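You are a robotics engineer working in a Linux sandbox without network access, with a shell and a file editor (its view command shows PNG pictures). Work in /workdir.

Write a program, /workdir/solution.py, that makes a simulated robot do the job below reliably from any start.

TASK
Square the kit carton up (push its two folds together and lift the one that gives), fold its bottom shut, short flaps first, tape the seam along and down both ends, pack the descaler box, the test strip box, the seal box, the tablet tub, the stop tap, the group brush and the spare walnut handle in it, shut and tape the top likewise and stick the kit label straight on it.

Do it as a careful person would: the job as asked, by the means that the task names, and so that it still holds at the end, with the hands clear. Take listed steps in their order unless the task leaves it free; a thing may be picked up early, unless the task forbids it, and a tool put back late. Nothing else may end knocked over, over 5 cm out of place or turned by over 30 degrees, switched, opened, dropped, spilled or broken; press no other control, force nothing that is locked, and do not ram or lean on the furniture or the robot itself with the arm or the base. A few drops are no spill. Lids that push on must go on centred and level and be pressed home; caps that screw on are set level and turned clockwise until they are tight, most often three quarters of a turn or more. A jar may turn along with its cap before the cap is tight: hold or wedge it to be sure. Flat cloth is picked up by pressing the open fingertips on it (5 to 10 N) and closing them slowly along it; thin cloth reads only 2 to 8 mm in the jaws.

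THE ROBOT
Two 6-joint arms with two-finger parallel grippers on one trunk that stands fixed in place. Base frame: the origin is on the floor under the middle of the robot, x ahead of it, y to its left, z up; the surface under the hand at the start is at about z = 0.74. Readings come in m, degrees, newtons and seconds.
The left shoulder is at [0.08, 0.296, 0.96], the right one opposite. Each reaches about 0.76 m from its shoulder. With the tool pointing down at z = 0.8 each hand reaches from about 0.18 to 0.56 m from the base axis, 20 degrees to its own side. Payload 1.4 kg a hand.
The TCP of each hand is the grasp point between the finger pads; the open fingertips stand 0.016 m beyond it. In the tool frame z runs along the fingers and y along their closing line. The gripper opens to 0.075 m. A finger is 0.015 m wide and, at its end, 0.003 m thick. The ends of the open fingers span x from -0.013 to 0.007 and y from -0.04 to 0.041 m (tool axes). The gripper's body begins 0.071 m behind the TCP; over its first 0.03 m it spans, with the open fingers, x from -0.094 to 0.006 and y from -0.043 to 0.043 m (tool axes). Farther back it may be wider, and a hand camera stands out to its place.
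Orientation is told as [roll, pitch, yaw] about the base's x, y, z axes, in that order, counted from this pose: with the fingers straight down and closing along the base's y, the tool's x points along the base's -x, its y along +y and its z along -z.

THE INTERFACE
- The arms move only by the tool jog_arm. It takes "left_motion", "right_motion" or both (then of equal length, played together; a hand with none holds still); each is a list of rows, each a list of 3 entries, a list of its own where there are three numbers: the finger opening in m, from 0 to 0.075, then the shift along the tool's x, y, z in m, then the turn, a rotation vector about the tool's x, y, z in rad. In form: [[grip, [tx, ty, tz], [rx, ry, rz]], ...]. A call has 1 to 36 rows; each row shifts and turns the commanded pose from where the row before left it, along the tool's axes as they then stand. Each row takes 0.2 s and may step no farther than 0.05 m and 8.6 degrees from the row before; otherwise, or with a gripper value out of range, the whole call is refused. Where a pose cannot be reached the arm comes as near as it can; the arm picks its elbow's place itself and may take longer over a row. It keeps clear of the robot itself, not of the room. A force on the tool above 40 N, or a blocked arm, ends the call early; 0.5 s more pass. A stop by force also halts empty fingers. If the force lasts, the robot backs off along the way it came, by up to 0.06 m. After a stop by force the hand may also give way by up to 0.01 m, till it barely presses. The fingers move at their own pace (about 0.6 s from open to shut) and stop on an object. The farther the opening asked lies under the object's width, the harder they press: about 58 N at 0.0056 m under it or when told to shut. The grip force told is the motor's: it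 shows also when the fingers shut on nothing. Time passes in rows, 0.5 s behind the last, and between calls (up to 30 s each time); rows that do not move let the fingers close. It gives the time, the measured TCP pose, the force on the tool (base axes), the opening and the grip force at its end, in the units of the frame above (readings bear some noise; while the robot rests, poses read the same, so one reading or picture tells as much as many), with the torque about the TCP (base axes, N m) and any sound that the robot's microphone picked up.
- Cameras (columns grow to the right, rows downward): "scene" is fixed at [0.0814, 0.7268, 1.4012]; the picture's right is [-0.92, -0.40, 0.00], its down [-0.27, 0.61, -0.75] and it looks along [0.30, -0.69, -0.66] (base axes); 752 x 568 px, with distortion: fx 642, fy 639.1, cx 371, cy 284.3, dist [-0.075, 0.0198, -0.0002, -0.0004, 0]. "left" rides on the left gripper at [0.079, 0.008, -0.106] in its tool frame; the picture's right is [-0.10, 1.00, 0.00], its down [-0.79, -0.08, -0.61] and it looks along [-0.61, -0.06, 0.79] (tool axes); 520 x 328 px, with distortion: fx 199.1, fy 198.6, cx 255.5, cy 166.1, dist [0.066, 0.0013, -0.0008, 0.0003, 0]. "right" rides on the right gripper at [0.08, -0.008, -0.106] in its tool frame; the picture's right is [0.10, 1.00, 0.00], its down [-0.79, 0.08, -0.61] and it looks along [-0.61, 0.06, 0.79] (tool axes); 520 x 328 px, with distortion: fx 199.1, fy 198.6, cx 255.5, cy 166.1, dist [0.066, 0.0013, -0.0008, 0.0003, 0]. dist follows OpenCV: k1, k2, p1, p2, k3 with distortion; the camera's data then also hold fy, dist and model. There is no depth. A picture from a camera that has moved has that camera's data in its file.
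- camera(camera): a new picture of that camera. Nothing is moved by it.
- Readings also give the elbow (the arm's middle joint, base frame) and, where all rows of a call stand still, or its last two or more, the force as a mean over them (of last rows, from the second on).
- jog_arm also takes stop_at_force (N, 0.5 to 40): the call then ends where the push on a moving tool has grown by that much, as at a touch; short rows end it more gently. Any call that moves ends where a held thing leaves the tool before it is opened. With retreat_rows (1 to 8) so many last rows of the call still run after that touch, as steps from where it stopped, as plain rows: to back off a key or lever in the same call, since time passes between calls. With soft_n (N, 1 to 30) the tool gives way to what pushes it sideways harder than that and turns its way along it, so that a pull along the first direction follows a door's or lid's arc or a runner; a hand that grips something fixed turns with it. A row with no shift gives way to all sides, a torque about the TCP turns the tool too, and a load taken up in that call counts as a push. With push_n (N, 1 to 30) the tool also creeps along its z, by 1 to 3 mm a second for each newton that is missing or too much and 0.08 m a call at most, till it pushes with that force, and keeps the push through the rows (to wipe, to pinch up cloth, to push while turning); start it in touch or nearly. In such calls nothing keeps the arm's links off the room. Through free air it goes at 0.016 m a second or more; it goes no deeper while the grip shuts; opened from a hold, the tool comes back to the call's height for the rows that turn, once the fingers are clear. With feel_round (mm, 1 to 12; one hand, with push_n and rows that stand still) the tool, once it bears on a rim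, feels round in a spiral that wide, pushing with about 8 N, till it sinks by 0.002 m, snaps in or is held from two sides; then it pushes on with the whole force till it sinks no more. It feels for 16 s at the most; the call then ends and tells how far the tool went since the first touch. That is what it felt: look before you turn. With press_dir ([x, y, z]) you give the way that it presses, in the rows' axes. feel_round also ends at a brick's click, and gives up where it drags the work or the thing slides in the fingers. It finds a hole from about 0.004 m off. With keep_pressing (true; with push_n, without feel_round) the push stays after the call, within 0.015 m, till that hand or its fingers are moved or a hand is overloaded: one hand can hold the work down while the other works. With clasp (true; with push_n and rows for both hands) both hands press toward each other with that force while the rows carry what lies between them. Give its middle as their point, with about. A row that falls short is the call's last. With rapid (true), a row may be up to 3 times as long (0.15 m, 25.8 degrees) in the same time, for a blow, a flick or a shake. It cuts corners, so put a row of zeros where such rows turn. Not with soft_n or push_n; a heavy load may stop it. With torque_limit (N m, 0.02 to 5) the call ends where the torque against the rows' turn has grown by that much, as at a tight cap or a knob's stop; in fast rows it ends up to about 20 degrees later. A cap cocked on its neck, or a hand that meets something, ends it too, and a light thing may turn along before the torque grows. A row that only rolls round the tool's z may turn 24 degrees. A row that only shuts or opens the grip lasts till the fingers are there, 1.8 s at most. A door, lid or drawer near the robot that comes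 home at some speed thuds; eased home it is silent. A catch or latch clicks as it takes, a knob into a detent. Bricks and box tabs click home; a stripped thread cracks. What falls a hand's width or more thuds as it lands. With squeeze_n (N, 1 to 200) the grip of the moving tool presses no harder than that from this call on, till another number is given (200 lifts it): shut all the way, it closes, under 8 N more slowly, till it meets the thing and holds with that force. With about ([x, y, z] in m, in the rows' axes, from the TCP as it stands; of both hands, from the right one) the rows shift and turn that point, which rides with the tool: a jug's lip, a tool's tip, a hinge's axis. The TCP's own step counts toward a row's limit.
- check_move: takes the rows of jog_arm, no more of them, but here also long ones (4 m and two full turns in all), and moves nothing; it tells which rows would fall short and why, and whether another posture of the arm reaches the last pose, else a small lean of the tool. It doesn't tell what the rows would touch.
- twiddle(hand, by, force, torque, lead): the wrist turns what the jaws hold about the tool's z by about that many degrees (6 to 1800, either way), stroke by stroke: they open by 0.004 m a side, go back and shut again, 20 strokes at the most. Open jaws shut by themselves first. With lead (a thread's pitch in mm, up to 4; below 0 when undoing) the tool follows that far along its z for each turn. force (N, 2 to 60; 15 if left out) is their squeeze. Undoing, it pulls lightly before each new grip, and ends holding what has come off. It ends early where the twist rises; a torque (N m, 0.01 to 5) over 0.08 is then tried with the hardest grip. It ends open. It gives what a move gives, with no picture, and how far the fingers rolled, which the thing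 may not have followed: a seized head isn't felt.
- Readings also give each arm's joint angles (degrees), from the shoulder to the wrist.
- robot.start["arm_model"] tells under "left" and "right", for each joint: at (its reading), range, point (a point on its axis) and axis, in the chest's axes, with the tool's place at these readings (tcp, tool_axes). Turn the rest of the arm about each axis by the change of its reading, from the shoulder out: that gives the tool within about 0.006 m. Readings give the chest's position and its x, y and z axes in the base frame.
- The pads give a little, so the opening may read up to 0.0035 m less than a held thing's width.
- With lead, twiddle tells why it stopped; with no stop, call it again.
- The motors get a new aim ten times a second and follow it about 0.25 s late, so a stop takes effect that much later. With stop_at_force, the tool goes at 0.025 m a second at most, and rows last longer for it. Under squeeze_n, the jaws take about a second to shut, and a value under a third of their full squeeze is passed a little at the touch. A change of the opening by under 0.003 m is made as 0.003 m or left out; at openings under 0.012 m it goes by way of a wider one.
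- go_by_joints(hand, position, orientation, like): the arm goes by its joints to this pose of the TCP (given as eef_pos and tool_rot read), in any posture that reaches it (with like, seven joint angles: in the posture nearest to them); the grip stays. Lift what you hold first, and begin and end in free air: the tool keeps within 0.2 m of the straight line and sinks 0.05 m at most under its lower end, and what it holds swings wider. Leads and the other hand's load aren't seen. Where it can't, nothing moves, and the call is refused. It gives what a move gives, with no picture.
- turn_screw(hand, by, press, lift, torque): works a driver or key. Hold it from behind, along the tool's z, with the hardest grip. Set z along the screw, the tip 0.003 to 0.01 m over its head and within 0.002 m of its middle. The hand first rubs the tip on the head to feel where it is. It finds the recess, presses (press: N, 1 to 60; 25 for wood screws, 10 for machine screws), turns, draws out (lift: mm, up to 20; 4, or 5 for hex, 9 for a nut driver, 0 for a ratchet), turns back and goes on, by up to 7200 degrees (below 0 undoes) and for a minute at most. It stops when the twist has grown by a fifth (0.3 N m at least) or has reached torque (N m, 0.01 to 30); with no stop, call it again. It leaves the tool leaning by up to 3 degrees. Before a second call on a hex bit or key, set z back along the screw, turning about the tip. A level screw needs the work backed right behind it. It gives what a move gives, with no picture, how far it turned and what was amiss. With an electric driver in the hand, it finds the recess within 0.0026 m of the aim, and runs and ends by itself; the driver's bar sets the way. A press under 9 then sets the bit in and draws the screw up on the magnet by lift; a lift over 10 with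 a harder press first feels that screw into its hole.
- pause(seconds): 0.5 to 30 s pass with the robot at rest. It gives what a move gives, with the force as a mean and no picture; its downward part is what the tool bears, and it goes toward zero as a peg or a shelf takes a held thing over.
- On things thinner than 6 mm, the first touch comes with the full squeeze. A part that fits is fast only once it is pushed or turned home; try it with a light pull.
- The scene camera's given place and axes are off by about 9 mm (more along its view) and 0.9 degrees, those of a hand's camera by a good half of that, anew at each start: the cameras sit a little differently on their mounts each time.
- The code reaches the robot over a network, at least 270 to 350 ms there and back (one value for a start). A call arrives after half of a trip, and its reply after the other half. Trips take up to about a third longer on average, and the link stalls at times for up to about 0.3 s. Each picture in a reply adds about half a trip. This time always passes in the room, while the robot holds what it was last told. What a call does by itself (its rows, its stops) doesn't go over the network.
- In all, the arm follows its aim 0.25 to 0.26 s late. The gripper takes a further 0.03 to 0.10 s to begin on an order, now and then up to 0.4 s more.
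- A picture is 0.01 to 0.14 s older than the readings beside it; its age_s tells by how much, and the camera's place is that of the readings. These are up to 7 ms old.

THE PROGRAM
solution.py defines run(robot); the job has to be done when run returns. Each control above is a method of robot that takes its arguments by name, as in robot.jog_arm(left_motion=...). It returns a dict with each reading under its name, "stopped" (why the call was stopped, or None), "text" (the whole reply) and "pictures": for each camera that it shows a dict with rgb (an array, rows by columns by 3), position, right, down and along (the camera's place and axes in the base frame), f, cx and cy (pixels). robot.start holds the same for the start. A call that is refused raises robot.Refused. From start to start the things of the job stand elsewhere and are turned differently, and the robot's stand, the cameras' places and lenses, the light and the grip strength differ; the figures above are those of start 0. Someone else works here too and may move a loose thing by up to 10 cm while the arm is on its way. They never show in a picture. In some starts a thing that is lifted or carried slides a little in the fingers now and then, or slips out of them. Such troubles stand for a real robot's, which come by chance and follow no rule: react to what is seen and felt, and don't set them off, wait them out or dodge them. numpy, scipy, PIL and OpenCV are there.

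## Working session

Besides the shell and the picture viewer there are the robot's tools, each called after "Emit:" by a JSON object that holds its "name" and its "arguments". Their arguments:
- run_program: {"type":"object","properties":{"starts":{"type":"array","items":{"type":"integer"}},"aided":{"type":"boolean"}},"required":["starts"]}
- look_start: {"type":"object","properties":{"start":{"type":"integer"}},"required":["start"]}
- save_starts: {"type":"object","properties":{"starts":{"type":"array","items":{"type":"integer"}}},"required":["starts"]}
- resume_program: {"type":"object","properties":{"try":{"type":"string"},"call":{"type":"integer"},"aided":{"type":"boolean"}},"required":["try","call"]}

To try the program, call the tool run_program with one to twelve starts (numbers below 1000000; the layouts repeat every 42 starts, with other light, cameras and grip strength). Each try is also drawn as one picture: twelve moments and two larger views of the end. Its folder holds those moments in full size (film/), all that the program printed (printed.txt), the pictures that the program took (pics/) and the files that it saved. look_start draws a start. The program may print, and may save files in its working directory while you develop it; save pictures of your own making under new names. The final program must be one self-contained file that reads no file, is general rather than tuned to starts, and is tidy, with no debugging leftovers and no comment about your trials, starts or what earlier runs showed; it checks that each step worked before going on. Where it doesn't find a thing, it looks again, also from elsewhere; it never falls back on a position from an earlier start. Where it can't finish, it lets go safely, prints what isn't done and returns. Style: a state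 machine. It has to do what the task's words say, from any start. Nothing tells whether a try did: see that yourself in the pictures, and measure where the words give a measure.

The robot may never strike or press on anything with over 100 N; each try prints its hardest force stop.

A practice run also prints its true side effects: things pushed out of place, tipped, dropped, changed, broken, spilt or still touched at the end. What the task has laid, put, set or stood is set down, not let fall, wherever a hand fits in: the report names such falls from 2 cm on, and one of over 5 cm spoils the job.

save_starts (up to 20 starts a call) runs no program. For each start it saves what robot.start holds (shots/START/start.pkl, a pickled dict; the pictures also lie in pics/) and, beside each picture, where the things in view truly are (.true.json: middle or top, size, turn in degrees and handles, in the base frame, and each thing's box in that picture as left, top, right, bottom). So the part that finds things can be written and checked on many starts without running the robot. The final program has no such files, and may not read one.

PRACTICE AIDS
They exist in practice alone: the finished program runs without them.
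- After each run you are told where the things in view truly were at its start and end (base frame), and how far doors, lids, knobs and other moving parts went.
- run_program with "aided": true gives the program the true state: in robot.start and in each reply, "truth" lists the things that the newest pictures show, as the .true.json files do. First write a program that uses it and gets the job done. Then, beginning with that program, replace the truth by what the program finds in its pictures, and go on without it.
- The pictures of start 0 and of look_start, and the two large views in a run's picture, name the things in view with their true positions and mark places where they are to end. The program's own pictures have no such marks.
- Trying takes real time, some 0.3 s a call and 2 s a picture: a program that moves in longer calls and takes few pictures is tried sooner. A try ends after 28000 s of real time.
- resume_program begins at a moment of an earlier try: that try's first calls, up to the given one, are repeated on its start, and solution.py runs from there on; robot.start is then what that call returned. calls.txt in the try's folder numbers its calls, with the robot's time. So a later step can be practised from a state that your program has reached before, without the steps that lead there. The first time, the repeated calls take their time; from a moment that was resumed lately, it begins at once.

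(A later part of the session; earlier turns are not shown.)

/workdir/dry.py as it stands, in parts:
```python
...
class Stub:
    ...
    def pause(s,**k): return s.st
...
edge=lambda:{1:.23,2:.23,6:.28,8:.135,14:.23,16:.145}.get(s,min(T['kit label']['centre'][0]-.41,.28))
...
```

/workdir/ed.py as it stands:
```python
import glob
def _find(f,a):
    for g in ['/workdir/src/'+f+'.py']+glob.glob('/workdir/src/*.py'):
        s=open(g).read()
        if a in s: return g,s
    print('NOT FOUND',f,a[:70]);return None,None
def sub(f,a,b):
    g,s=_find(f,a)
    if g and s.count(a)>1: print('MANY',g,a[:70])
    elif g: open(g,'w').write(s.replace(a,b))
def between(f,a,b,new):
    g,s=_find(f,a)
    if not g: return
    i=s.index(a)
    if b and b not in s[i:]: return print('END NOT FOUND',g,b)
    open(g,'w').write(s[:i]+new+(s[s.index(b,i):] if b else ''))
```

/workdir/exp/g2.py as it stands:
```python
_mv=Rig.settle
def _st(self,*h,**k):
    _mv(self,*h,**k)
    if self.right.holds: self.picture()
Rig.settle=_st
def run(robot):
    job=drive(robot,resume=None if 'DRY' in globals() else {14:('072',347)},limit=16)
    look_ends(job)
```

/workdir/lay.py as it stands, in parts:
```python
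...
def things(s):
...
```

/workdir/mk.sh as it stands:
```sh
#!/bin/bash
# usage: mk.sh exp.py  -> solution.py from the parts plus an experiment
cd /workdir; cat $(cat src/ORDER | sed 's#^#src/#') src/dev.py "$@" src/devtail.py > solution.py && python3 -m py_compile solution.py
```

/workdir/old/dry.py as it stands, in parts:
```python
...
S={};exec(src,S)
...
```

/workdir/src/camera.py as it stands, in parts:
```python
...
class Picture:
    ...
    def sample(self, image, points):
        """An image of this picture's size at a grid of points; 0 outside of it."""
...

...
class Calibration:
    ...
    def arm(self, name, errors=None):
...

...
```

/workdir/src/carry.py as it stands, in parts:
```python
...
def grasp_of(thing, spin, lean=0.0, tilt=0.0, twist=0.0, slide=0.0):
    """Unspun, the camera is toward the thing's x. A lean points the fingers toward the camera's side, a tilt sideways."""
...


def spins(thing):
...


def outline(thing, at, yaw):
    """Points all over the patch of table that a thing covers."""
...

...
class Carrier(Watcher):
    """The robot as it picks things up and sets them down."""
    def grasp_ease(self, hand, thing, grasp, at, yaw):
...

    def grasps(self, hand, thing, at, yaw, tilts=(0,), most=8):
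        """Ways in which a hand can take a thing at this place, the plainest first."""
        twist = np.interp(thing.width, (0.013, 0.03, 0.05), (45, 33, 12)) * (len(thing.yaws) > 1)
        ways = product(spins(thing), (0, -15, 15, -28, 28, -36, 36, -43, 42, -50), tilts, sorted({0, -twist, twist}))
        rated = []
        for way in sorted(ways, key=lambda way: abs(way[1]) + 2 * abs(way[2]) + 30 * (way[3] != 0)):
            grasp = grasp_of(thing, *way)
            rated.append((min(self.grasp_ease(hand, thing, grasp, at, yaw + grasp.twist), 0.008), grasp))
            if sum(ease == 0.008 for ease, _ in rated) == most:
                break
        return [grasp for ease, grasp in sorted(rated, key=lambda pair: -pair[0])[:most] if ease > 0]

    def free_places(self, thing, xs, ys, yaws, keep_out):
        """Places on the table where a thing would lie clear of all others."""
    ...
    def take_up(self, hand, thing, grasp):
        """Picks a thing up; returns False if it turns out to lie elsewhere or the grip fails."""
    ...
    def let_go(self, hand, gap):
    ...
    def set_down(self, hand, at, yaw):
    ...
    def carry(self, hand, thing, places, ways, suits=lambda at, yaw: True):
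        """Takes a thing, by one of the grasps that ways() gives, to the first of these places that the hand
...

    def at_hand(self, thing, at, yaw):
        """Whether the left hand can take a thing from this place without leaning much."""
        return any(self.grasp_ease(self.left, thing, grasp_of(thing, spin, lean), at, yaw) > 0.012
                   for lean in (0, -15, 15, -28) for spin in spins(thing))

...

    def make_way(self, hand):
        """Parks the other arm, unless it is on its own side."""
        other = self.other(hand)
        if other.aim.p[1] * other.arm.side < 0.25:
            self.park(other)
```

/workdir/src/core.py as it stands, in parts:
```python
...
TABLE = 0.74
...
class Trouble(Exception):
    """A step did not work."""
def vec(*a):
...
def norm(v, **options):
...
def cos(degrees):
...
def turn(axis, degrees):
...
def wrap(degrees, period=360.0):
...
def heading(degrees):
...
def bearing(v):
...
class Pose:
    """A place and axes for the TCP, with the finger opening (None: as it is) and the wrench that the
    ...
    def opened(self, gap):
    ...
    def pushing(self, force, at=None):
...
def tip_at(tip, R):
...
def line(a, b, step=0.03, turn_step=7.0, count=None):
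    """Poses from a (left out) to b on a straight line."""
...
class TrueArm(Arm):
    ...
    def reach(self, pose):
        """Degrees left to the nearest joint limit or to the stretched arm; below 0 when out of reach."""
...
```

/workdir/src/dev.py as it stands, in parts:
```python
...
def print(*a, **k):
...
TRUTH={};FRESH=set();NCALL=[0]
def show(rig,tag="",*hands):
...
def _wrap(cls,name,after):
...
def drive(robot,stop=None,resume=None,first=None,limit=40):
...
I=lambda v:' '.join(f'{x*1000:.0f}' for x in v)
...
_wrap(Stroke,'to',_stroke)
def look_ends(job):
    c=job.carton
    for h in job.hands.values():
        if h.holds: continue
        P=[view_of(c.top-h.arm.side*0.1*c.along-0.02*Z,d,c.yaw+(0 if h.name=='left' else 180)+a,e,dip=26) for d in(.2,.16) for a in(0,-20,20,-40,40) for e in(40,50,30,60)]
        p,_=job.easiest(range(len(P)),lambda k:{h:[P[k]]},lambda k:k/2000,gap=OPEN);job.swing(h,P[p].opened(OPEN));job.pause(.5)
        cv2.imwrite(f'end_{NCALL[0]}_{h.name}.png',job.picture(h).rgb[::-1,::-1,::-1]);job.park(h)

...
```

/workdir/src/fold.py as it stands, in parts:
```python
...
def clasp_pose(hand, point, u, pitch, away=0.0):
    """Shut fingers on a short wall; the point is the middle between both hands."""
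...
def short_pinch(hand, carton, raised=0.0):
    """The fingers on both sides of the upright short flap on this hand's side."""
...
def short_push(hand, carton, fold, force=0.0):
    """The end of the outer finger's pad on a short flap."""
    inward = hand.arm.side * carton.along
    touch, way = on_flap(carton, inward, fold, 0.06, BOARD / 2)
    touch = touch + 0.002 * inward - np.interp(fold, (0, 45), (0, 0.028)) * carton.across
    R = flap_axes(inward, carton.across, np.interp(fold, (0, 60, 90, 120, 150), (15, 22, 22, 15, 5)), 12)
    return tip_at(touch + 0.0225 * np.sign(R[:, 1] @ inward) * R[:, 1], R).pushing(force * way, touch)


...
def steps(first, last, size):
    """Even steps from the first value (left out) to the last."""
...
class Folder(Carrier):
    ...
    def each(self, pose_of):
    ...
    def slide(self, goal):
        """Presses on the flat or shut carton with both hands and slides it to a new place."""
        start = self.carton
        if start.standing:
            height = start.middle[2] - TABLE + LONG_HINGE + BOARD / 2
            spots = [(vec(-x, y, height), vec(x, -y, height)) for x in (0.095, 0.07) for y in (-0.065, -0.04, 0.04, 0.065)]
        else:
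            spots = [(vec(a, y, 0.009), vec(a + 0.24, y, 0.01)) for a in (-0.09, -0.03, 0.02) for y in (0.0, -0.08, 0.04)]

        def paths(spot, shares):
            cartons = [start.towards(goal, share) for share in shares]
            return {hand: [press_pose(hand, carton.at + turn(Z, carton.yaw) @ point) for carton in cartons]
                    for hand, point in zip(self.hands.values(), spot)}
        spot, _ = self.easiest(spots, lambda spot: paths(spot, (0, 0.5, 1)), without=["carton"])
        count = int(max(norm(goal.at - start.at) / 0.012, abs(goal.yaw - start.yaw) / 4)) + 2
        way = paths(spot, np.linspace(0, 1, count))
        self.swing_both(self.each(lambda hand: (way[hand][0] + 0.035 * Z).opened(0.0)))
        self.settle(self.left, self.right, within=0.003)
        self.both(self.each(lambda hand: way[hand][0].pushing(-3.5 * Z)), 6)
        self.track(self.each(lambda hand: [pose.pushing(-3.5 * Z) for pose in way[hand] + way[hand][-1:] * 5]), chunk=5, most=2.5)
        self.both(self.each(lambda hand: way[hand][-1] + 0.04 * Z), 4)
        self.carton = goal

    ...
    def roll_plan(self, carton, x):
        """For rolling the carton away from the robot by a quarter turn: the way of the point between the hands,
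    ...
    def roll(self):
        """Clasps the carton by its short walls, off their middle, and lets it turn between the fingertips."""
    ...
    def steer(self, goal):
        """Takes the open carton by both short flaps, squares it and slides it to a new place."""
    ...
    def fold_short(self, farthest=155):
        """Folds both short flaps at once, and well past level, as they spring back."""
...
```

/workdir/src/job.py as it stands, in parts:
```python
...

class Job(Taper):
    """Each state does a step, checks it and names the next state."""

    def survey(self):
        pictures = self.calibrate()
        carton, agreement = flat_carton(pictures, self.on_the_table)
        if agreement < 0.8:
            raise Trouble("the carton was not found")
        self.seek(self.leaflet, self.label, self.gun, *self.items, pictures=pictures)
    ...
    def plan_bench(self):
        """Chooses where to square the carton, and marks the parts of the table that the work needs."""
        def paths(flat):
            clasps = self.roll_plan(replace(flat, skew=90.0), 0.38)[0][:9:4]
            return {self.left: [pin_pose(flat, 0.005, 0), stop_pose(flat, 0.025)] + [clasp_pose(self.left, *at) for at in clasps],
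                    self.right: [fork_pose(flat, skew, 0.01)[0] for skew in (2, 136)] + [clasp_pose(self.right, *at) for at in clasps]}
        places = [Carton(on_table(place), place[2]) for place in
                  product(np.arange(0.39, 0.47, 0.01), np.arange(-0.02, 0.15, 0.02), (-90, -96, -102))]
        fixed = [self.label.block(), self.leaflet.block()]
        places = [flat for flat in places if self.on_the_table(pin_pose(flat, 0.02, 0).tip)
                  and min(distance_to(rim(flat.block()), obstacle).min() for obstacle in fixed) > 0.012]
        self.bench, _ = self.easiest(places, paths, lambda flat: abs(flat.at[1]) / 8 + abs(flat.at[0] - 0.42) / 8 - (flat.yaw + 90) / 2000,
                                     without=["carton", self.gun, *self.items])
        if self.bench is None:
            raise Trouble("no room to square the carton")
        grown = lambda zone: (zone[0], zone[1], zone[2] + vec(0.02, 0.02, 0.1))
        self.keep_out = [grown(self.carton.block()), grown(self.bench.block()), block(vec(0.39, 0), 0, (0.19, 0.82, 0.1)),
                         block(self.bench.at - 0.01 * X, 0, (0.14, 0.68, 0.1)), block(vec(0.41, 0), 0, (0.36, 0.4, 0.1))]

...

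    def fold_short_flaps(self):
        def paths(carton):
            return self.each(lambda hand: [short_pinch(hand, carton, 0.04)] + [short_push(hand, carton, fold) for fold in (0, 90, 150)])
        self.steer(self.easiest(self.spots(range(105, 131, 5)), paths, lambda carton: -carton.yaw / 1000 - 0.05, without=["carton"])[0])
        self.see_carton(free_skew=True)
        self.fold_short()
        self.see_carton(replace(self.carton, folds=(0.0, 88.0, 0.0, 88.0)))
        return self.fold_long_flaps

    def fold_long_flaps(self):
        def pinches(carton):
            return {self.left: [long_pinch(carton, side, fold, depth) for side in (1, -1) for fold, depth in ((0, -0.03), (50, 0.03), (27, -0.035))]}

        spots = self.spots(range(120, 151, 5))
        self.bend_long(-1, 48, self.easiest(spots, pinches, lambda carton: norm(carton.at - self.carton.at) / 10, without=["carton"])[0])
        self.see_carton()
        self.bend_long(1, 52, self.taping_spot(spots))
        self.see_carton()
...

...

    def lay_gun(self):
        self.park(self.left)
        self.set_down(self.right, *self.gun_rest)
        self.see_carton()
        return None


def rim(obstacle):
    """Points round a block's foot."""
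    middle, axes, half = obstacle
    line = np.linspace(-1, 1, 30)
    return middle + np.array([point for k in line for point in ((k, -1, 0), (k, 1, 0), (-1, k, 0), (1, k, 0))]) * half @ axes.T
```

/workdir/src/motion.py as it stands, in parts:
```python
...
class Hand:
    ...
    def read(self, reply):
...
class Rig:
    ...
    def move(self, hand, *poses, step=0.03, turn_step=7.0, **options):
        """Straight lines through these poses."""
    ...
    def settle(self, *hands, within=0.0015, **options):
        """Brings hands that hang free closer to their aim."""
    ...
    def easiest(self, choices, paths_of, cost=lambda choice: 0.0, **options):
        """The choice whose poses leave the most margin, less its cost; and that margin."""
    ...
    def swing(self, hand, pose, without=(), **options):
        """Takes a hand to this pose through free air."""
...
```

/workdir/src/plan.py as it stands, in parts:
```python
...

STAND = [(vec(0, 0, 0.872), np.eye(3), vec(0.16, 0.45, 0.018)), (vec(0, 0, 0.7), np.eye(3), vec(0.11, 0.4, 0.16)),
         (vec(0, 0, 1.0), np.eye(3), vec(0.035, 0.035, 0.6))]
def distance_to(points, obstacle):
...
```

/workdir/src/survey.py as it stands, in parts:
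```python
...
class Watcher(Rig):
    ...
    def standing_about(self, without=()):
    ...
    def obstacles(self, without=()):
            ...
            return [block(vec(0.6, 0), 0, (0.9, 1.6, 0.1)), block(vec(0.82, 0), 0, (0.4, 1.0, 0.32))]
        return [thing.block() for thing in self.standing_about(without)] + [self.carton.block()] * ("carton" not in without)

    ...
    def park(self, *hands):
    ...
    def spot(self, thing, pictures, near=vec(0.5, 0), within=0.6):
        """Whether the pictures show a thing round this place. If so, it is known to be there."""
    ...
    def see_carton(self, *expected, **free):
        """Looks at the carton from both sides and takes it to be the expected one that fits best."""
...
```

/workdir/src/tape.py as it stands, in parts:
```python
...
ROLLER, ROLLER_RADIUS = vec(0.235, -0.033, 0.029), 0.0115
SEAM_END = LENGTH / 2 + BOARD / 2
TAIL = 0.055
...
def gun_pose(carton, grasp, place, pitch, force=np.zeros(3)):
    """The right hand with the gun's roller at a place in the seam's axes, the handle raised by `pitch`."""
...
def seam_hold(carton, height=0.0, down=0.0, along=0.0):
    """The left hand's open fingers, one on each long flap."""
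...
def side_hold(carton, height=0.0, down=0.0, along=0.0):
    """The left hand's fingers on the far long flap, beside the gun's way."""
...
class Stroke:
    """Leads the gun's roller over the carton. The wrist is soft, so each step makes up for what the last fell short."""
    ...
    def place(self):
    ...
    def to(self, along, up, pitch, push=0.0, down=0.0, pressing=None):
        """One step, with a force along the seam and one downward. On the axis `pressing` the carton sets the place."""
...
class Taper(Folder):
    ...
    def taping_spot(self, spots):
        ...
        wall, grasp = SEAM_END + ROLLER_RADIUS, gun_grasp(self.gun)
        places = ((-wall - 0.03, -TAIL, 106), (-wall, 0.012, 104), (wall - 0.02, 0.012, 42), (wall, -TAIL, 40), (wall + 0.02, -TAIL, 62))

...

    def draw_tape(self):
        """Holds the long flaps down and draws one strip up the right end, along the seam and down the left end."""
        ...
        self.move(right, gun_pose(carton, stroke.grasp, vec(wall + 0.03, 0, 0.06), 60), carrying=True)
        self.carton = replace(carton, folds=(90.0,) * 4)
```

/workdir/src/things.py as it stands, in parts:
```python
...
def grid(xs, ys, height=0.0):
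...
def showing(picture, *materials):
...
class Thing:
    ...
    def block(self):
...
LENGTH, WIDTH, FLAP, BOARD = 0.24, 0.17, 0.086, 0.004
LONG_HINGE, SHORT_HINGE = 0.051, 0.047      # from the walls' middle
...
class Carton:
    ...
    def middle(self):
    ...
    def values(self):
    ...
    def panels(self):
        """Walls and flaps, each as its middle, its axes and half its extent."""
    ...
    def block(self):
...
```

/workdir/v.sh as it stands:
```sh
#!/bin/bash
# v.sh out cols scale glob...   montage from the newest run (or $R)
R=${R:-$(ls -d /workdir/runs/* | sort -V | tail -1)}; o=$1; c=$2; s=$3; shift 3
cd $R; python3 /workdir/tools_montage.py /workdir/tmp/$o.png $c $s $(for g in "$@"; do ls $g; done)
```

```bash
cd /workdir && python3 - <<'E'
from ed import *
between('src/tape.py','    def draw_tape(self):','        self.carton = replace(carton, folds=(90.0,) * 4)','''    def tape_up_the_end(self, stroke):
        """Rolls the tape up the right end and over its edge. The force is eased there, or the roller would leap."""
        carton, left, wall = self.carton, self.left, -SEAM_END - ROLLER_RADIUS
        self.swing(left, seam_hold(carton, 0.085).opened(0.06))
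        self.swing(self.right, gun_pose(carton, stroke.grasp, vec(wall - 0.06, 0, -0.02), 102), carrying=True)
        self.settle(left, within=0.003)
        self.move(left, seam_hold(carton, 0.045), seam_hold(carton, 0.02, 6), seam_hold(carton, 0, 14), step=0.008)
        for short in (0.025, 0.025, 0.005):
            stroke.to(wall - short, -TAIL, 106)
        stroke.to(wall, -TAIL, 106, 3, pressing=0)
        self.move(left, seam_hold(carton, 0, 16, 4))
        wall = stroke.to(wall, -TAIL, 106, 7, pressing=0)[0]
        for up in steps(-TAIL, 0.012, 0.0065):
            if stroke.to(wall, up, 106, np.interp(up, (-0.024, -0.008), (7, 2)), pressing=0)[0] > wall + 0.005:
                break
        self.move(left, seam_hold(carton, 0, 16))
        for _ in range(5):
            if abs(stroke.to(wall + 0.02, 0.008, 102, 1, 1, 2)[0] - wall - 0.02) < 0.003:
                break
        for along, down in ((0.02, 4), (0.02, 8), (0.028, 9), (0.04, 10)):
            stroke.to(wall + along, 0.008, 106 - 300 * along, 1.5, down, 2)
        return wall + along

    def tape_along(self, stroke, first):
        """Moves the holding hand aside and rolls the tape along the seam; returns the roller's height."""
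        carton, left = self.carton, self.left
        self.move(left, left.pose + 0.01 * Z, left.pose + 0.04 * Z - 0.02 * carton.along, step=0.02)
        self.move(left, side_hold(carton, 0.03).opened(0.03), side_hold(carton), side_hold(carton, 0, 14), step=0.015)
        top = stroke.place()[2]
        for along in (*steps(first, 0.095, 0.018), 0.101, 0.107):
            height = stroke.to(along, top, np.interp(along, (first, 0.09), (92, 34)), 2, 7, 2)[2]
            top = max(height, top - 0.002)
        return top

    def tape_down_the_end(self, stroke, top):
        """Rolls the tape over the left edge and down that end, and tips the gun so that its blade cuts."""
        carton, left, r = self.carton, self.left, ROLLER_RADIUS
        self.move(left, side_hold(carton, 0, 16, -3))
        for along in steps(0.103, SEAM_END + 0.03, 0.004):
            if stroke.to(along, top, 32, 1.5, 1, 2)[2] < top - 0.006:
                break
        wall = stroke.place()[0] + 0.002
        for push in (0, 0, -3, -7):
            wall = stroke.to(wall, top - r - 0.008, 32, push, 1, 0)[0]
        for up in steps(top - r - 0.008, top - r - TAIL + 0.008, 0.008):
            stroke.to(wall, up, 32, -7, 2, 0)
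        self.heard = ""
        for pitch in (41, 49, 56, 63, 70):
            stroke.to(wall + max(0.0, 0.0314 * cos(112.5 - pitch) - r), up, pitch, -6, pressing=0)
            if "snap" in self.heard:
                break
        self.move(left, side_hold(carton, 0, 16))
        stroke.to(wall + 0.04, up, pitch)
        self.move(left, left.pose + 0.01 * Z, left.pose + 0.05 * Z + 0.03 * carton.across, step=0.02)
        self.move(self.right, gun_pose(carton, stroke.grasp, vec(wall + 0.03, 0, 0.06), 60), carrying=True)

    def draw_tape(self):
        """Holds the long flaps down and draws one strip up the right end, along the seam and down the left end."""
        stroke = Stroke(self)
        self.tape_down_the_end(stroke, self.tape_along(stroke, self.tape_up_the_end(stroke)))
''')
sub('src/tape.py','        self.carton = replace(carton, folds=(90.0,) * 4)','        self.carton = replace(self.carton, folds=(90.0,) * 4)')
sub('src/tape.py','(wall - 0.02, 0.012, 42), (wall, -TAIL, 40), (wall + 0.02, -TAIL, 62))','(wall - 0.02, 0.012, 34), (wall, -TAIL, 32), (wall + 0.02, -TAIL, 62))')
E
tail -12 src/tape.py; sed -i "s/{14:('072',347)}/{14:('074',421)}/" exp/g2.py && ./mk.sh exp/g2.py && python3 dry.py 14
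```

```text
        self.heard = ""
        for pitch in (48, 56, 63, 70):
            stroke.to(wall + max(0.0, 0.0314 * cos(112.5 - pitch) - r), up, pitch, -6, pressing=0)
            if "snap" in self.heard:
                break
        self.move(left, side_hold(carton, 0, 16))
        stroke.to(wall + 0.04, up, pitch)
        self.move(left, left.pose + 0.01 * Z, left.pose + 0.06 * Z + 0.05 * carton.across, step=0.02)
        self.move(right, gun_pose(carton, stroke.grasp, vec(wall + 0.03, 0, 0.06), 60), carrying=True)
        self.carton = replace(carton, folds=(90.0,) * 4)


14 300 calls 1280 rows 35 pics
  File "<string>", line 2059, in run
  File "<string>", line 2054, in run
  File "<string>", line 2041, in look_ends
AttributeError: 'types.SimpleNamespace' object has no attribute 'rgb'Traceback (most recent call last):
  File "<stdin>", line 2, in <module>
  File "/workdir/ed.py", line 12, in between
    g,s=_find(f,a)
        ~~~~~^^^^^
  File "/workdir/ed.py", line 4, in _find
    s=open(g).read()
      ~~~~^^^
FileNotFoundError: [Errno 2] No such file or directory: '/workdir/src/src/tape.py.py'
```

```bash
cd /workdir && sed -i "s#^def _find(f,a):#def _find(f,a):\n    f=f.replace('src/','').replace('.py','')#" ed.py && cat ed.py && python3 - <<'E'
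s=open('src/tape.py').read()
s=s[:s.index('    def draw_tape(self):')]+'''    def tape_up_the_end(self, stroke):
        """Rolls the tape up the right end and over its edge. The force is eased there, or the roller would leap."""
        carton, left, wall = self.carton, self.left, -SEAM_END - ROLLER_RADIUS
        self.swing(left, seam_hold(carton, 0.085).opened(0.06))
        self.swing(self.right, gun_pose(carton, stroke.grasp, vec(wall - 0.06, 0, -0.02), 102), carrying=True)
        self.settle(left, within=0.003)
        self.move(left, seam_hold(carton, 0.045), seam_hold(carton, 0.02, 6), seam_hold(carton, 0, 14), step=0.008)
        for short in (0.025, 0.025, 0.005):
            stroke.to(wall - short, -TAIL, 106)
        stroke.to(wall, -TAIL, 106, 3, pressing=0)
        self.move(left, seam_hold(carton, 0, 16, 4))
        wall = stroke.to(wall, -TAIL, 106, 7, pressing=0)[0]
        for up in steps(-TAIL, 0.012, 0.0065):
            if stroke.to(wall, up, 106, np.interp(up, (-0.024, -0.008), (7, 2)), pressing=0)[0] > wall + 0.005:
                break
        self.move(left, seam_hold(carton, 0, 16))
        for _ in range(5):
            if abs(stroke.to(wall + 0.02, 0.008, 102, 1, 1, 2)[0] - wall - 0.02) < 0.003:
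                break
        for along, down in ((0.02, 4), (0.02, 8), (0.028, 9), (0.04, 10)):
            stroke.to(wall + along, 0.008, 106 - 300 * along, 1.5, down, 2)
        return wall + along

    def tape_along(self, stroke, first):
        """Moves the holding hand aside and rolls the tape along the seam; returns the roller's height."""
        carton, left = self.carton, self.left
        self.move(left, left.pose + 0.01 * Z, left.pose + 0.04 * Z - 0.02 * carton.along, step=0.02)
        self.move(left, side_hold(carton, 0.03).opened(0.03), side_hold(carton), side_hold(carton, 0, 14), step=0.015)
        top = stroke.place()[2]
        for along in (*steps(first, 0.095, 0.018), 0.101, 0.107):
            height = stroke.to(along, top, np.interp(along, (first, 0.09), (92, 34)), 2, 7, 2)[2]
            top = max(height, top - 0.002)
        return top

    def tape_down_the_end(self, stroke, top):
        """Rolls the tape over the left edge and down that end, and tips the gun so that its blade cuts."""
        carton, left, r = self.carton, self.left, ROLLER_RADIUS
        self.move(left, side_hold(carton, 0, 16, -3))
        for along in steps(0.103, SEAM_END + 0.03, 0.004):
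            if stroke.to(along, top, 32, 1.5, 1, 2)[2] < top - 0.006:
                break
        wall = stroke.place()[0] + 0.002
        for push in (0, 0, -3, -7):
            wall = stroke.to(wall, top - r - 0.008, 32, push, 1, 0)[0]
        for up in steps(top - r - 0.008, top - r - TAIL + 0.008, 0.008):
            stroke.to(wall, up, 32, -7, 2, 0)
        self.heard = ""
        for pitch in (41, 49, 56, 63, 70):
            stroke.to(wall + max(0.0, 0.0314 * cos(112.5 - pitch) - r), up, pitch, -6, pressing=0)
            if "snap" in self.heard:
                break
        self.move(left, side_hold(carton, 0, 16))
        stroke.to(wall + 0.04, up, pitch)
        self.move(left, left.pose + 0.01 * Z, left.pose + 0.05 * Z + 0.03 * carton.across, step=0.02)
        self.move(self.right, gun_pose(carton, stroke.grasp, vec(wall + 0.03, 0, 0.06), 60), carrying=True)

    def draw_tape(self):
        """Holds the long flaps down and draws one strip up the right end, along the seam and down the left end."""
        stroke = Stroke(self)
        self.tape_down_the_end(stroke, self.tape_along(stroke, self.tape_up_the_end(stroke)))
        self.carton = replace(self.carton, folds=(90.0,) * 4)


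'''
s=s.replace('(wall - 0.02, 0.012, 42), (wall, -TAIL, 40), (wall + 0.02, -TAIL, 62))','(wall - 0.02, 0.012, 34), (wall, -TAIL, 32), (wall + 0.02, -TAIL, 62))')
open('src/tape.py','w').write(s)
E
sed -i 's/^def look_ends(job):/def look_ends(job):\n    if "DRY" in globals(): return/' src/dev.py; ./mk.sh exp/g2.py && python3 dry.py 14
```

```text
import glob
def _find(f,a):
    f=f.replace('src/','').replace('.py','')
    for g in ['/workdir/src/'+f+'.py']+glob.glob('/workdir/src/*.py'):
        s=open(g).read()
        if a in s: return g,s
    print('NOT FOUND',f,a[:70]);return None,None
def sub(f,a,b):
    g,s=_find(f,a)
    if g and s.count(a)>1: print('MANY',g,a[:70])
    elif g: open(g,'w').write(s.replace(a,b))
def between(f,a,b,new):
    g,s=_find(f,a)
    if not g: return
    i=s.index(a)
    if b and b not in s[i:]: return print('END NOT FOUND',g,b)
    open(g,'w').write(s[:i]+new+(s[s.index(b,i):] if b else ''))
14 299 calls 1269 rows 34 pics
```

Emit:
{"name": "resume_program", "arguments": {"try": "074_start14", "call": 421, "aided": true}}

```text
start 14: the program ran to its end; ended at 957 s after 89 calls; force stops 0; side effects: none; picture: runs/075_start14/film.png
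truly, at the start (base frame, m): kit carton middle [0.415, -0.025, 0.742], turned -90.0 degrees; descaler box middle [0.626, 0.173, 0.757], turned 66.0 degrees; kit carton inside top [0.37, -0.025, 0.828], turned -90.0 degrees; test strip box middle [0.344, 0.323, 0.751], turned -66.0 degrees; seal box middle [0.538, 0.19, 0.753], turned -97.0 degrees; tablet tub middle [0.43, 0.33, 0.759], turned 130.0 degrees; stop tap middle [0.59, 0.268, 0.758], turned 49.0 degrees; group brush middle [0.644, 0.07, 0.755], turned -170.0 degrees; spare walnut handle middle [0.637, -0.099, 0.754], turned 162.0 degrees; kit label middle [0.645, -0.25, 0.815], turned -90.0 degrees; kit carton back bottom flap middle [0.321, -0.195, 0.752], turned to 0.0 degrees (shut 90.0, open 0.0); kit carton front bottom flap middle [0.321, -0.025, 0.742], turned to 0.0 degrees (shut 90.0, open 0.0); kit carton left bottom flap middle [0.325, 0.01, 0.749], turned to 0.0 degrees (shut 90.0, open 0.0); kit carton right bottom flap middle [0.325, -0.23, 0.745], turned to -0.0 degrees (shut 90.0, open 0.0); kit carton back wall middle [0.415, -0.195, 0.752], turned to 178.0 degrees (shut 90.0, open 0.0); kit carton left wall middle [0.415, 0.01, 0.749], turned to 2.0 degrees (shut 90.0, open 0.0)
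truly, at the end (base frame, m): kit carton middle [0.411, -0.08, 0.876], turned -32.0 degrees; descaler box middle [0.519, 0.381, 0.757], turned -89.0 degrees; kit carton inside top [0.457, -0.007, 0.921], turned -32.0 degrees; test strip box middle [0.364, 0.499, 0.751], turned -180.0 degrees; seal box middle [0.455, 0.486, 0.753], turned 1.0 degrees; tablet tub middle [0.275, 0.483, 0.76], turned -50.0 degrees; stop tap middle [0.59, 0.268, 0.758], turned 49.0 degrees; group brush middle [0.331, 0.419, 0.755], turned 177.0 degrees; spare walnut handle middle [0.259, 0.319, 0.754], turned -90.0 degrees; kit label middle [0.645, -0.25, 0.815], turned -90.0 degrees; blue tape gun middle [0.502, -0.49, 0.769], turned 40.0 degrees; kit carton left wall middle [0.355, 0.058, 0.876], turned to 89.1 degrees (shut 90.0, open 0.0); kit carton left bottom flap middle [0.391, 0.034, 0.923], turned to 90.0 degrees (shut 90.0, open 0.0); kit carton front bottom flap middle [0.434, -0.044, 0.927], turned to 90.2 degrees (shut 90.0, open 0.0); kit carton front top flap middle [0.411, -0.079, 0.783], turned to 1.2 degrees (shut 90.0, open 0.0); kit carton left top flap middle [0.356, 0.057, 0.787], turned to 1.3 degrees (shut 90.0, open 0.0)
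truly, parts that move: kit carton back bottom flap turns from 90 (shut) to 0 (open) degrees: 0 at the start, -1.4 to 90.3 on the way, 90.3 at the end; kit carton front bottom flap turns from 90 (shut) to 0 (open) degrees: 0 at the start, -1 to 90.3 on the way, 90.2 at the end; kit carton left bottom flap turns from 90 (shut) to 0 (open) degrees: 0 at the start, 0 to 90 on the way, 90 at the end; kit carton right bottom flap turns from 90 (shut) to 0 (open) degrees: -0 at the start, -0 to 90 on the way, 90 at the end; kit carton back wall turns from 90 (shut) to 0 (open) degrees: 178 at the start, 87.9 to 178 on the way, 90.9 at the end; kit carton left wall turns from 90 (shut) to 0 (open) degrees: 2 at the start, 2 to 90 on the way, 89.1 at the end; kit carton left top flap turns from 90 (shut) to 0 (open) degrees: 1.3 at the start, 1.3 to 1.3 on the way, 1.3 at the end; kit carton right wall turns from 90 (shut) to 0 (open) degrees: 89.4 at the start, 89 to 92.1 on the way, 89.1 at the end
```

```bash
cd /workdir && cut -c1-100 runs/075_start14/log.txt | sed 's/ g22 C/ C/'; ./v.sh e 2 1 'runs/075_start14/end_*.png'
```

```text
== 421 801s tape_seam
426 [-158 -55] a106 H0 V0 at -155 1 -59 true -158 -4 -52 C -2 2 -1 
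427 [-158 -55] a106 H0 V0 at -156 2 -54 true -157 -4 -46 C -2 2 -1 
428 [-138 -55] a106 H0 V0 at -138 1 -57 true -142 -5 -51 C -2 2 -1 
429 [-134 -55] a106 H3 V0 at -135 -0 -55 true -137 -4 -48 C -2 2 -1 
431 [-134 -55] a106 H7 V0 at -135 -2 -54 true -136 -3 -47 C -2 2 -1 rip
432 [-135 -49] a106 H7 V0 at -135 -1 -52 true -137 -4 -46 C -2 2 -1 
433 [-135 -43] a106 H7 V0 at -135 0 -45 true -137 -3 -39 C -2 2 -1 rip
434 [-135 -37] a106 H7 V0 at -134 -0 -37 true -135 -2 -30 C -2 2 -1 
435 [-135 -31] a106 H7 V0 at -135 0 -30 true -135 -2 -23 C -2 2 -1 
436 [-135 -25] a106 H7 V0 at -134 1 -25 true -137 -3 -19 C -2 2 -1 rip
437 [-135 -18] a106 H5 V0 at -134 2 -16 true -137 -0 -12 C -2 2 -1 
438 [-135 -12] a106 H3 V0 at -130 -0 -5 true -133 -3 2 C -2 2 -1 rip
439 [-135 -6] a106 H2 V0 at -127 1 -2 true -130 -2 5 C -2 2 -1 
441 [-115 8] a102 H1 V1 at -123 -3 2 true -128 -7 7 C -2 2 -1 
442 [-115 8] a102 H1 V1 at -112 -0 5 true -116 -6 12 C -2 2 -1 
443 [-115 8] a102 H1 V1 at -102 2 5 true -105 -2 12 C -2 2 -1 
444 [-115 8] a102 H1 V1 at -104 3 5 true -105 -4 11 C -2 2 -1 
445 [-115 8] a102 H1 V1 at -111 2 4 true -110 -5 12 C -2 2 -1 
446 [-115 8] a100 H2 V4 at -108 1 5 true -108 -3 12 C -2 2 -1 
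447 [-115 8] a100 H2 V8 at -111 2 4 true -110 -3 11 C -2 2 -1 
448 [-107 8] a98 H2 V9 at -108 1 5 true -109 -2 11 C -2 2 -1 
449 [-95 8] a94 H2 V10 at -101 0 4 true -103 -3 10 C -2 2 -1 
452 [-78 4] a87 H2 V7 at -70 -3 5 true -69 -7 11 C -2 2 -1 rip
453 [-61 5] a81 H2 V7 at -61 -3 4 true -59 -9 11 C -2 2 -1 
454 [-43 4] a76 H2 V7 at -45 -4 5 true -44 -8 11 C -2 2 -1 rip
455 [-26 5] a70 H2 V7 at -28 -3 5 true -28 -9 11 C -2 2 -1 rip
456 [-9 5] a65 H2 V7 at -11 -3 6 true -10 -8 11 C -2 2 -1 rip
457 [9 6] a60 H2 V7 at 9 -3 6 true 9 -7 10 C -2 2 -1 rip
458 [26 6] a54 H2 V7 at 25 -2 6 true 26 -7 11 C -2 2 -1 rip
459 [43 6] a49 H2 V7 at 42 -1 6 true 45 -6 10 C -2 2 -1 rip
460 [60 6] a43 H2 V7 at 58 -3 7 true 61 -8 10 C -2 2 -1 rip
461 [78 7] a38 H2 V7 at 78 -2 7 true 81 -9 10 C -2 2 -1 rip
462 [95 7] a34 H2 V7 at 97 -2 7 true 99 -10 11 C -2 2 -1 rip
463 [101 7] a34 H2 V7 at 102 -0 8 true 107 -8 9 C -2 2 -1 
464 [107 8] a34 H2 V7 at 107 0 8 true 110 -8 11 C -2 2 -1 
466 [107 8] a32 H2 V1 at 105 2 8 true 109 -4 10 C -2 2 -1 
467 [111 8] a32 H2 V1 at 108 2 8 true 111 -4 11 C -2 2 -1 
468 [114 8] a32 H2 V1 at 113 1 8 true 115 -5 12 C -2 2 -1 
469 [118 8] a32 H2 V1 at 118 -0 7 true 122 -7 9 C -2 2 -1 
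470 [122 8] a32 H2 V1 at 124 -1 2 true 130 -7 3 C -2 2 -1 
471 [126 8] a32 H2 V1 at 127 1 0 true 131 -6 2 C -2 2 -1 
472 [129 -12] a32 H0 V1 at 129 2 -21 true 134 -5 -19 C -2 2 -1 
473 [129 -12] a32 H0 V1 at 131 5 -20 true 135 -1 -19 C -2 2 -1 
474 [131 -12] a32 H-3 V1 at 130 6 -14 true 135 1 -12 C -2 2 -1 rip
475 [130 -12] a32 H-7 V1 at 130 5 -13 true 135 1 -11 C -2 2 -1 
476 [130 -20] a32 H-7 V2 at 131 3 -22 true 134 -0 -18 C -2 2 -1 
477 [130 -27] a32 H-7 V2 at 130 2 -28 true 135 -2 -25 C -2 2 -1 rip
478 [130 -35] a32 H-7 V2 at 131 1 -36 true 135 -3 -32 C -2 2 -1 
479 [130 -43] a32 H-7 V2 at 131 1 -43 true 135 -3 -40 C -2 2 -1 
480 [130 -51] a32 H-7 V2 at 131 -0 -50 true 134 -5 -48 C -2 2 -1 rip
481 [130 -51] a41 H-6 V0 at 131 -2 -45 true 133 -5 -42 C -2 2 -1 
482 [133 -51] a49 H-6 V0 at 132 -3 -44 true 134 -7 -40 C -2 2 -1 rip
483 [136 -51] a56 H-6 V0 at 135 -2 -42 true 138 -7 -39 C -2 2 -1 snap
485 [170 -51] a56 H0 V0 at 173 -3 -54 true 179 -8 -53 C -2 2 -1 
== 487 905s lay_gun
496 set [ 0.44 -0.56] -1,4,0 rip snap
502 SEE q0.85 n3 [  0.458  -0.007 -33.14   90.   ] f90 err [0 1 1] max 3 C[0.411, -0.081, 0.876] y-3
!! reach 506 right 12 13 -50.0 [ 0.573 -0.082  0.974] Nonels: cannot access 'runs/075_start14/end_*.png': No such file or directory
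Traceback (most recent call last):
  File "/workdir/tools_montage.py", line 15, in <module>
    montage(sys.argv[4:],int(sys.argv[2]),sys.argv[1],float(sys.argv[3]))
    ~~~~~~~^^^^^^^^^^^^^^^^^^^^^^^^^^^^^^^^^^^^^^^^^^^^^^^^^^^^^^^^^^^^^^
  File "/workdir/tools_montage.py", line 5, in montage
    h=max(i.shape[0] for i in ims);w=max(i.shape[1] for i in ims)
ValueError: max() iterable argument is empty
```

View /workdir/tmp/e.png

```text
The path /workdir/tmp/e.png does not exist. Please provide a valid path.
```

```bash
cd /workdir && ls runs/075_start14 runs/075_start14/pics | tail -12; tail -3 runs/075_start14/calls.txt | cut -c1-200; grep -n "DRY" solution.py; cat runs/075_start14/printed.txt | tail -5
```

```text
551_scene.json
551_scene.png
559_left.json
559_left.png
560_right.json
560_right.png
561_scene.json
561_scene.png
564_left.json
564_left.png
568_right.json
568_right.png
508 951.0 s pause
509 951.4 s camera
510 956.4 s jog_arm
2052:    if "DRY" in globals(): return
2070:    job=drive(robot,resume=None if 'DRY' in globals() else {14:('074',421)},limit=16)
```

```bash
cd /workdir && ls runs/075_start14; tail -5 runs/075_start14/log.txt | cut -c1-200;  cat v.sh
```

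```text
calls.txt
end_504_left.png
end_508_right.png
film
film.png
log.txt
pics
printed.txt
rec.pkl
see_502.pkl
solution.py
state_421_tape_seam.pkl
state_487_lay_gun.pkl
485 [170 -51] a56 H0 V0 at 173 -3 -54 true 179 -8 -53 g22 C -2 2 -1 
== 487 905s lay_gun
496 set [ 0.44 -0.56] -1,4,0 rip snap
502 SEE q0.85 n3 [  0.458  -0.007 -33.14   90.   ] f90 err [0 1 1] max 3 C[0.411, -0.081, 0.876] y-32 t90 th=89 bb=90 fb=90 lb=90 rb=90 
!! reach 506 right 12 13 -50.0 [ 0.573 -0.082  0.974] None
#!/bin/bash
# v.sh out cols scale glob...   montage from the newest run (or $R)
R=${R:-$(ls -d /workdir/runs/* | sort -V | tail -1)}; o=$1; c=$2; s=$3; shift 3
cd $R; python3 /workdir/tools_montage.py /workdir/tmp/$o.png $c $s $(for g in "$@"; do ls $g; done)
```

```bash
cd /workdir && ./v.sh e 2 1 'end_*.png'
```

```text
(no output)
```

View /workdir/tmp/e.png

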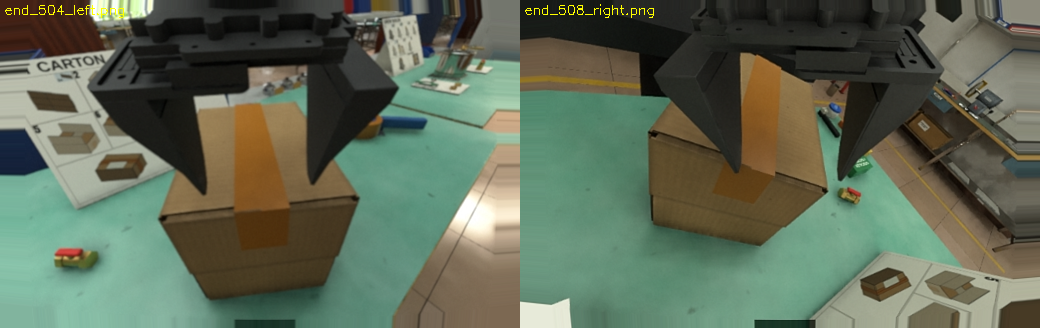

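```bash
cd /workdir
cat > src/pack.py <<'E'
# ---------------------------------------------------------------- packing

FLOOR = 2 * BOARD
UPRIGHT = (0, -8, 8)

# In the order of packing: the shift along the item's own x, the place across the carton and the height of what it
# rests on. All stay near the middle of the carton's length, since the short flaps dip in at its ends as they are folded.
SLOTS = {"descaler box": (0.0, -0.052, 0.0),
         "test strip box": (0.0, 0.058, 0.0),
         "group brush": (-0.013, -0.011, 0.0),
         "spare walnut handle": (0.004, 0.02, 0.0),
         "seal box": (0.0, 0.052, 0.024),
         "tablet tub": (0.0, -0.047, 0.034),
         "stop tap": (0.0, 0.044, 0.05)}


def slot_of(carton, thing):
    return carton.at + SLOTS[thing.name][1] * carton.across + (FLOOR + SLOTS[thing.name][2]) * Z


def way_in(carton, thing, grasp, flip, tilt):
    """Poses from above the flaps down to an item's slot. The hand is long, so it lies along the carton,
    and near a wall it tilts toward the middle."""
    shift, aside, base = SLOTS[thing.name]
    yaw, outward = carton.yaw + flip - bearing(grasp.pose.R[:, 0]), np.sign(aside) * carton.across
    at = slot_of(carton, thing) + shift * heading(yaw)
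    level, edge, R = grasp.at(at, yaw), at - thing.width / 2 * outward, turn(np.cross(outward, Z), tilt)
    pose = Pose(edge + R @ (level.p - edge), R @ level.R)
    above = pose + (carton.block()[2][2] + 0.018 - FLOOR - base) * Z - 0.3 * aside * carton.across
    return [above, pose + 0.045 * Z, pose]


class Packer(Taper):
    """The robot as it puts the items into the open carton."""

    def easiest_way_in(self, carton, thing, grasp):
        def paths(choice):
            above, low, pose = way_in(carton, thing, grasp, *choice)
            return {self.left: [above, *line(above, low, count=3), pose]}
        choice, ease = self.easiest(list(product((0, 180), range(0, 28, 3))), paths, lambda choice: choice[1] / 2500,
                                    without=["opening"], gap=thing.width + 0.004)
        return choice and way_in(carton, thing, grasp, *choice), ease

    def put_in(self, thing):
        """Sets an item down in its slot; returns False if it has to be tried again."""
        left = self.left
        grasps = self.grasps(left, thing, thing.at, thing.yaw, leans=UPRIGHT)
        grasps = grasps[thing.misses % max(len(grasps), 1):]
        grasp = next((grasp for grasp in grasps if self.easiest_way_in(self.carton, thing, grasp)[1] > -0.002), None)
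        if grasp is None:
            self.move_one([thing], [grown(self.carton.block(), 0.06)], UPRIGHT[:1])
            return False
        (above, low, pose), _ = self.easiest_way_in(self.carton, thing, grasp)
        if not self.take_up(left, thing, grasp):
            return False
        self.swing(left, above, carrying=True)
        self.settle(left, within=0.003, carrying=True)
        self.move(left, low, step=0.02, carrying=True)
        self.settle(left, carrying=True)
        self.move(left, pose + 0.012 * Z, step=0.012, carrying=True)
        self.move(left, pose, step=0.004)
        self.let_go(left, left.gap + 0.009)
        self.move(left, low, step=0.015)
        self.move(left, above)
        return True

    def shows_inside(self, thing):
        """Whether the left camera, above the carton, shows an item's colour at its slot."""
        self.pause(0.5)
        picture = self.picture(self.left)
        patch = grid(*[np.arange(-0.03, 0.031, 0.003)] * 2, thing.size[2] / 2 - TABLE) + slot_of(self.carton, thing)
        self.share = picture.sample(np.float32(showing(picture, *thing.materials)), patch).mean()
        return self.share > 0.04


E
sed -i 's/^job.py/pack.py\njob.py/' src/ORDER
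python3 - <<'E'
from ed import *
sub('survey','''        return [thing.block() for thing in self.standing_about(without)] + [self.carton.block()] * ("carton" not in without)''',
'''        blocks = [thing.block() for thing in self.standing_about(without)]
        if "opening" in without:
            return blocks + self.carton.panels()[::3] + self.carton.panels()[1::3]
        return blocks + [self.carton.block()] * ("carton" not in without)''')
sub('plan','''STAND = [''','''def grown(obstacle, by):
    return obstacle[0], obstacle[1], obstacle[2] + by


STAND = [''')
sub('job','''        grown = lambda zone: (zone[0], zone[1], zone[2] + vec(0.02, 0.02, 0.1))
        self.keep_out = [grown(self.carton.block()), grown(self.bench.block()), block''','''        self.keep_out = [grown(self.carton.block(), 0.02), grown(self.bench.block(), 0.02), block''')
sub('carry','''    def grasps(self, hand, thing, at, yaw, tilts=(0,), most=8):''','''    def grasps(self, hand, thing, at, yaw, tilts=(0,), leans=(0, -15, 15, -28, 28, -36, 36, -43, 42, -50), most=8):''')
sub('carry','''product(spins(thing), (0, -15, 15, -28, 28, -36, 36, -43, 42, -50), tilts,''','''product(spins(thing), leans, tilts,''')
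between('carry','    def at_hand(self','    def make_way','''    def at_hand(self, thing, at, yaw, leans=(0, -15, 15, -28)):
        """Whether the left hand can take a thing from this place without leaning much."""
        return any(self.grasp_ease(self.left, thing, grasp_of(thing, spin, lean), at, yaw) > 0.012
                   for lean in leans for spin in spins(thing))

    def move_one(self, things, keep_out, *leans):
        """Takes one of these items to a handy place on the left, outside of these zones.
        The right hand passes on what lies far off."""
        xs, ys, yaws = np.arange(0.2, 0.68, 0.015), np.arange(-0.1, 0.58, 0.015), range(-180, 180, 30)
        shoulder = self.left.arm.base
        for tilts, thing, hand in product(((0,), (-10, 10), (-18, 18, -28, 28)), sorted(things, key=lambda thing: -thing.at[1]),
                                          self.hands.values()):
            ways = lambda: self.grasps(hand, thing, thing.at, thing.yaw, tilts)
            if not ways():
                continue
            places = list(self.free_places(thing, xs, ys, yaws, keep_out if hand is self.left else [self.carton.block()]))
            if hand is self.left:
                places.sort(key=lambda place: max(norm((place[0] - shoulder)[:2]), 0.42) - 0.5 * place[0][1] + 0.3 * place[0][0])
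            else:
                places = sorted((place for place in places if place[0][1] > thing.at[1] + 0.04),
                                key=lambda place: norm(place[0] - vec(0.4, 0.1, TABLE)))[:600]
            if self.carry(hand, thing, places, ways, lambda at, yaw: self.at_hand(thing, at, yaw, *leans)):
                return
        raise Trouble("no way to move the " + things[0].name)

    def put_aside(self, keep_out):
        """Takes away the items that lie in these zones or out of the left hand's reach."""
        for _ in range(3 * len(self.items)):
            amiss = [thing for thing in self.standing_about() if thing in self.items and
                     (min(distance_to(outline(thing, thing.at, thing.yaw), zone).min() for zone in keep_out) < -0.006
                      or not (norm((thing.at - self.left.arm.base)[:2]) < 0.5 or self.at_hand(thing, thing.at, thing.yaw)))]
            if not amiss:
                return
            self.move_one(amiss, keep_out)
        raise Trouble("the table could not be cleared")

''')
sub('fold','''    return tip_at(touch + 0.0225 * np.sign(R[:, 1] @ inward) * R[:, 1], R).pushing(force * way, touch)''','''    gap = np.interp(fold, (70, 105), (0.045, 0.016))
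    return tip_at(touch + gap / 2 * np.sign(R[:, 1] @ inward) * R[:, 1], R).opened(gap).pushing(force * way, touch)''')
sub('fold','''        if start.standing:
            height = start.middle[2] - TABLE + LONG_HINGE + BOARD / 2
            spots = [(vec(-x, y, height), vec(x, -y, height)) for x in (0.095, 0.07) for y in (-0.065, -0.04, 0.04, 0.065)]''','''        if start.skew > 45:
            height, ys = start.block()[2][2], (-0.065, -0.04, 0.04, 0.065) if start.standing else (-0.03, 0.03)
            spots = [(vec(-x, y, height), vec(x, -y, height)) for x in (0.095, 0.07) for y in ys]''')
sub('job','class Job(Taper):','class Job(Packer):')
between('job','    def fold_short_flaps(self):','    def fold_long_flaps','''    def fold_short_flaps(self):
        def paths(carton):
            return self.each(lambda hand: [short_pinch(hand, carton, 0.04)] + [short_push(hand, carton, fold) for fold in (0, 90, 150)])
        self.steer(self.easiest(self.spots(range(105, 131, 5)), paths, lambda carton: -carton.yaw / 1000 - 0.05, without=["carton"])[0])
        self.see_carton(free_skew=not self.carton.shut)
        self.fold_short()
        self.see_carton(replace(self.carton, folds=(0.0, 88.0, 0.0, 88.0)))
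        return self.fold_long_flaps

''')
between('job','    def lay_gun(self):','def rim(','''    def lay_gun(self):
        self.park(self.left)
        self.set_down(self.right, *self.gun_rest)
        self.see_carton()
        return None if self.carton.shut else self.turn_over

    def turn_over(self):
        def paths(carton):
            return self.each(lambda hand: [clasp_pose(hand, *at) for at in self.roll_plan(carton, 0.38)[0][:13:4]])
        carton = self.carton
        if carton.standing and carton.shut:
            return self.pack
        if self.ease(paths(carton), ["carton"]) < 0.005:
            self.slide(self.easiest(self.spots([90]), paths, lambda spot: norm(spot.at - carton.at) / 10, without=["carton"])[0])
        else:
            self.roll()
        self.see_carton()
        return self.turn_over

    def pack(self):
        thing = next((thing for name in SLOTS for thing in self.standing_about() if thing.name == name), None)
        if thing is None:
            return self.fold_short_flaps
        if self.put_in(thing):
            self.shows_inside(thing)
        return self.pack


''')
E
cat >> src/dev.py <<'E'
def _inside(s,r,t):
    g=TRUTH.get(t.name);c=s.carton
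    print(NCALL[0],'inside',t.name,r,f'{s.share:.2f}',(I(np.array([c.along,c.across,Z])@(vec(*g['centre'])-c.at-FLOOR*Z)),round(wrap(g['yaw']-c.yaw,180)),g['tilt'],g['foot_top_z']) if t.name in FRESH else '?',s.heard.strip());s.heard=''
_wrap(Packer,'shows_inside',_inside)
_lg=Carrier.let_go
def _dlg(s,h,gap):
    if h.holds and s.carton.shut: show(s,'let go',h)
    _lg(s,h,gap)
Carrier.let_go=_dlg
E
cat > exp/g3.py <<'E'
def run(robot):
    job=drive(robot,resume=None if 'DRY' in globals() else {14:('075',487)},limit=50)
    look_ends(job)
E
cat > dry_more.py <<'E'
S['Packer'].shows_inside=lambda j,t:True
E
./mk.sh exp/g3.py && time python3 dry.py 14 v | tail -62 | cut -c1-130 | grep -v "^[0-9]* SEE\|^[0-9]* \[\|conf"
```

```text
623 pin -0.014 h-32.0 off [-18  16 -17]
630 pin -0.020 h-32.4 off [-18  16 -18]
632 0s break_open  C[0.415, -0.025, 0.742] y-90 t0 th=2 
== 632 0s place_flat
== 635 0s loosen
641 pin 0.016 h-16.6 off [-18  18 -17]
648 pin -0.009 h-31.6 off [-17  16 -17]
655 pin -0.014 h-32.0 off [-18  16 -17]
662 pin -0.020 h-32.4 off [-18  16 -18]
664 0s break_open  C[0.415, -0.025, 0.742] y-90 t0 th=2 
== 664 0s place_flat
== 667 0s loosen
673 pin 0.016 h-16.6 off [-18  18 -17]
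680 pin -0.009 h-31.6 off [-17  16 -17]
687 pin -0.014 h-32.0 off [-18  16 -17]
694 pin -0.020 h-32.4 off [-18  16 -18]
696 0s break_open  C[0.415, -0.025, 0.742] y-90 t0 th=2 
== 696 0s place_flat
== 699 0s loosen
705 pin 0.016 h-16.6 off [-18  18 -17]
712 pin -0.009 h-31.6 off [-17  16 -17]
719 pin -0.014 h-32.0 off [-18  16 -17]
726 pin -0.020 h-32.4 off [-18  16 -18]
728 0s break_open  C[0.415, -0.025, 0.742] y-90 t0 th=2 
== 728 0s place_flat
== 731 0s loosen
737 pin 0.016 h-16.6 off [-18  18 -17]
744 pin -0.009 h-31.6 off [-17  16 -17]
751 pin -0.014 h-32.0 off [-18  16 -17]
758 pin -0.020 h-32.4 off [-18  16 -18]
760 0s break_open  C[0.415, -0.025, 0.742] y-90 t0 th=2 
== 760 0s place_flat
== 763 0s loosen
769 pin 0.016 h-16.6 off [-18  18 -17]
776 pin -0.009 h-31.6 off [-17  16 -17]
783 pin -0.014 h-32.0 off [-18  16 -17]
790 pin -0.020 h-32.4 off [-18  16 -18]
792 0s break_open  C[0.415, -0.025, 0.742] y-90 t0 th=2 
== 792 0s place_flat
== 795 0s loosen
801 pin 0.016 h-16.6 off [-18  18 -17]
808 pin -0.009 h-31.6 off [-17  16 -17]
815 pin -0.014 h-32.0 off [-18  16 -17]
822 pin -0.020 h-32.4 off [-18  16 -18]
824 0s break_open  C[0.415, -0.025, 0.742] y-90 t0 th=2 
== 824 0s place_flat
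== 827 0s loosen
833 pin 0.016 h-16.6 off [-18  18 -17]
840 pin -0.009 h-31.6 off [-17  16 -17]
847 pin -0.014 h-32.0 off [-18  16 -17]
854 pin -0.020 h-32.4 off [-18  16 -18]
856 0s break_open  C[0.415, -0.025, 0.742] y-90 t0 th=2 
== 856 0s place_flat

real	0m25.341s
user	0m24.535s
sys	0m0.282s
```

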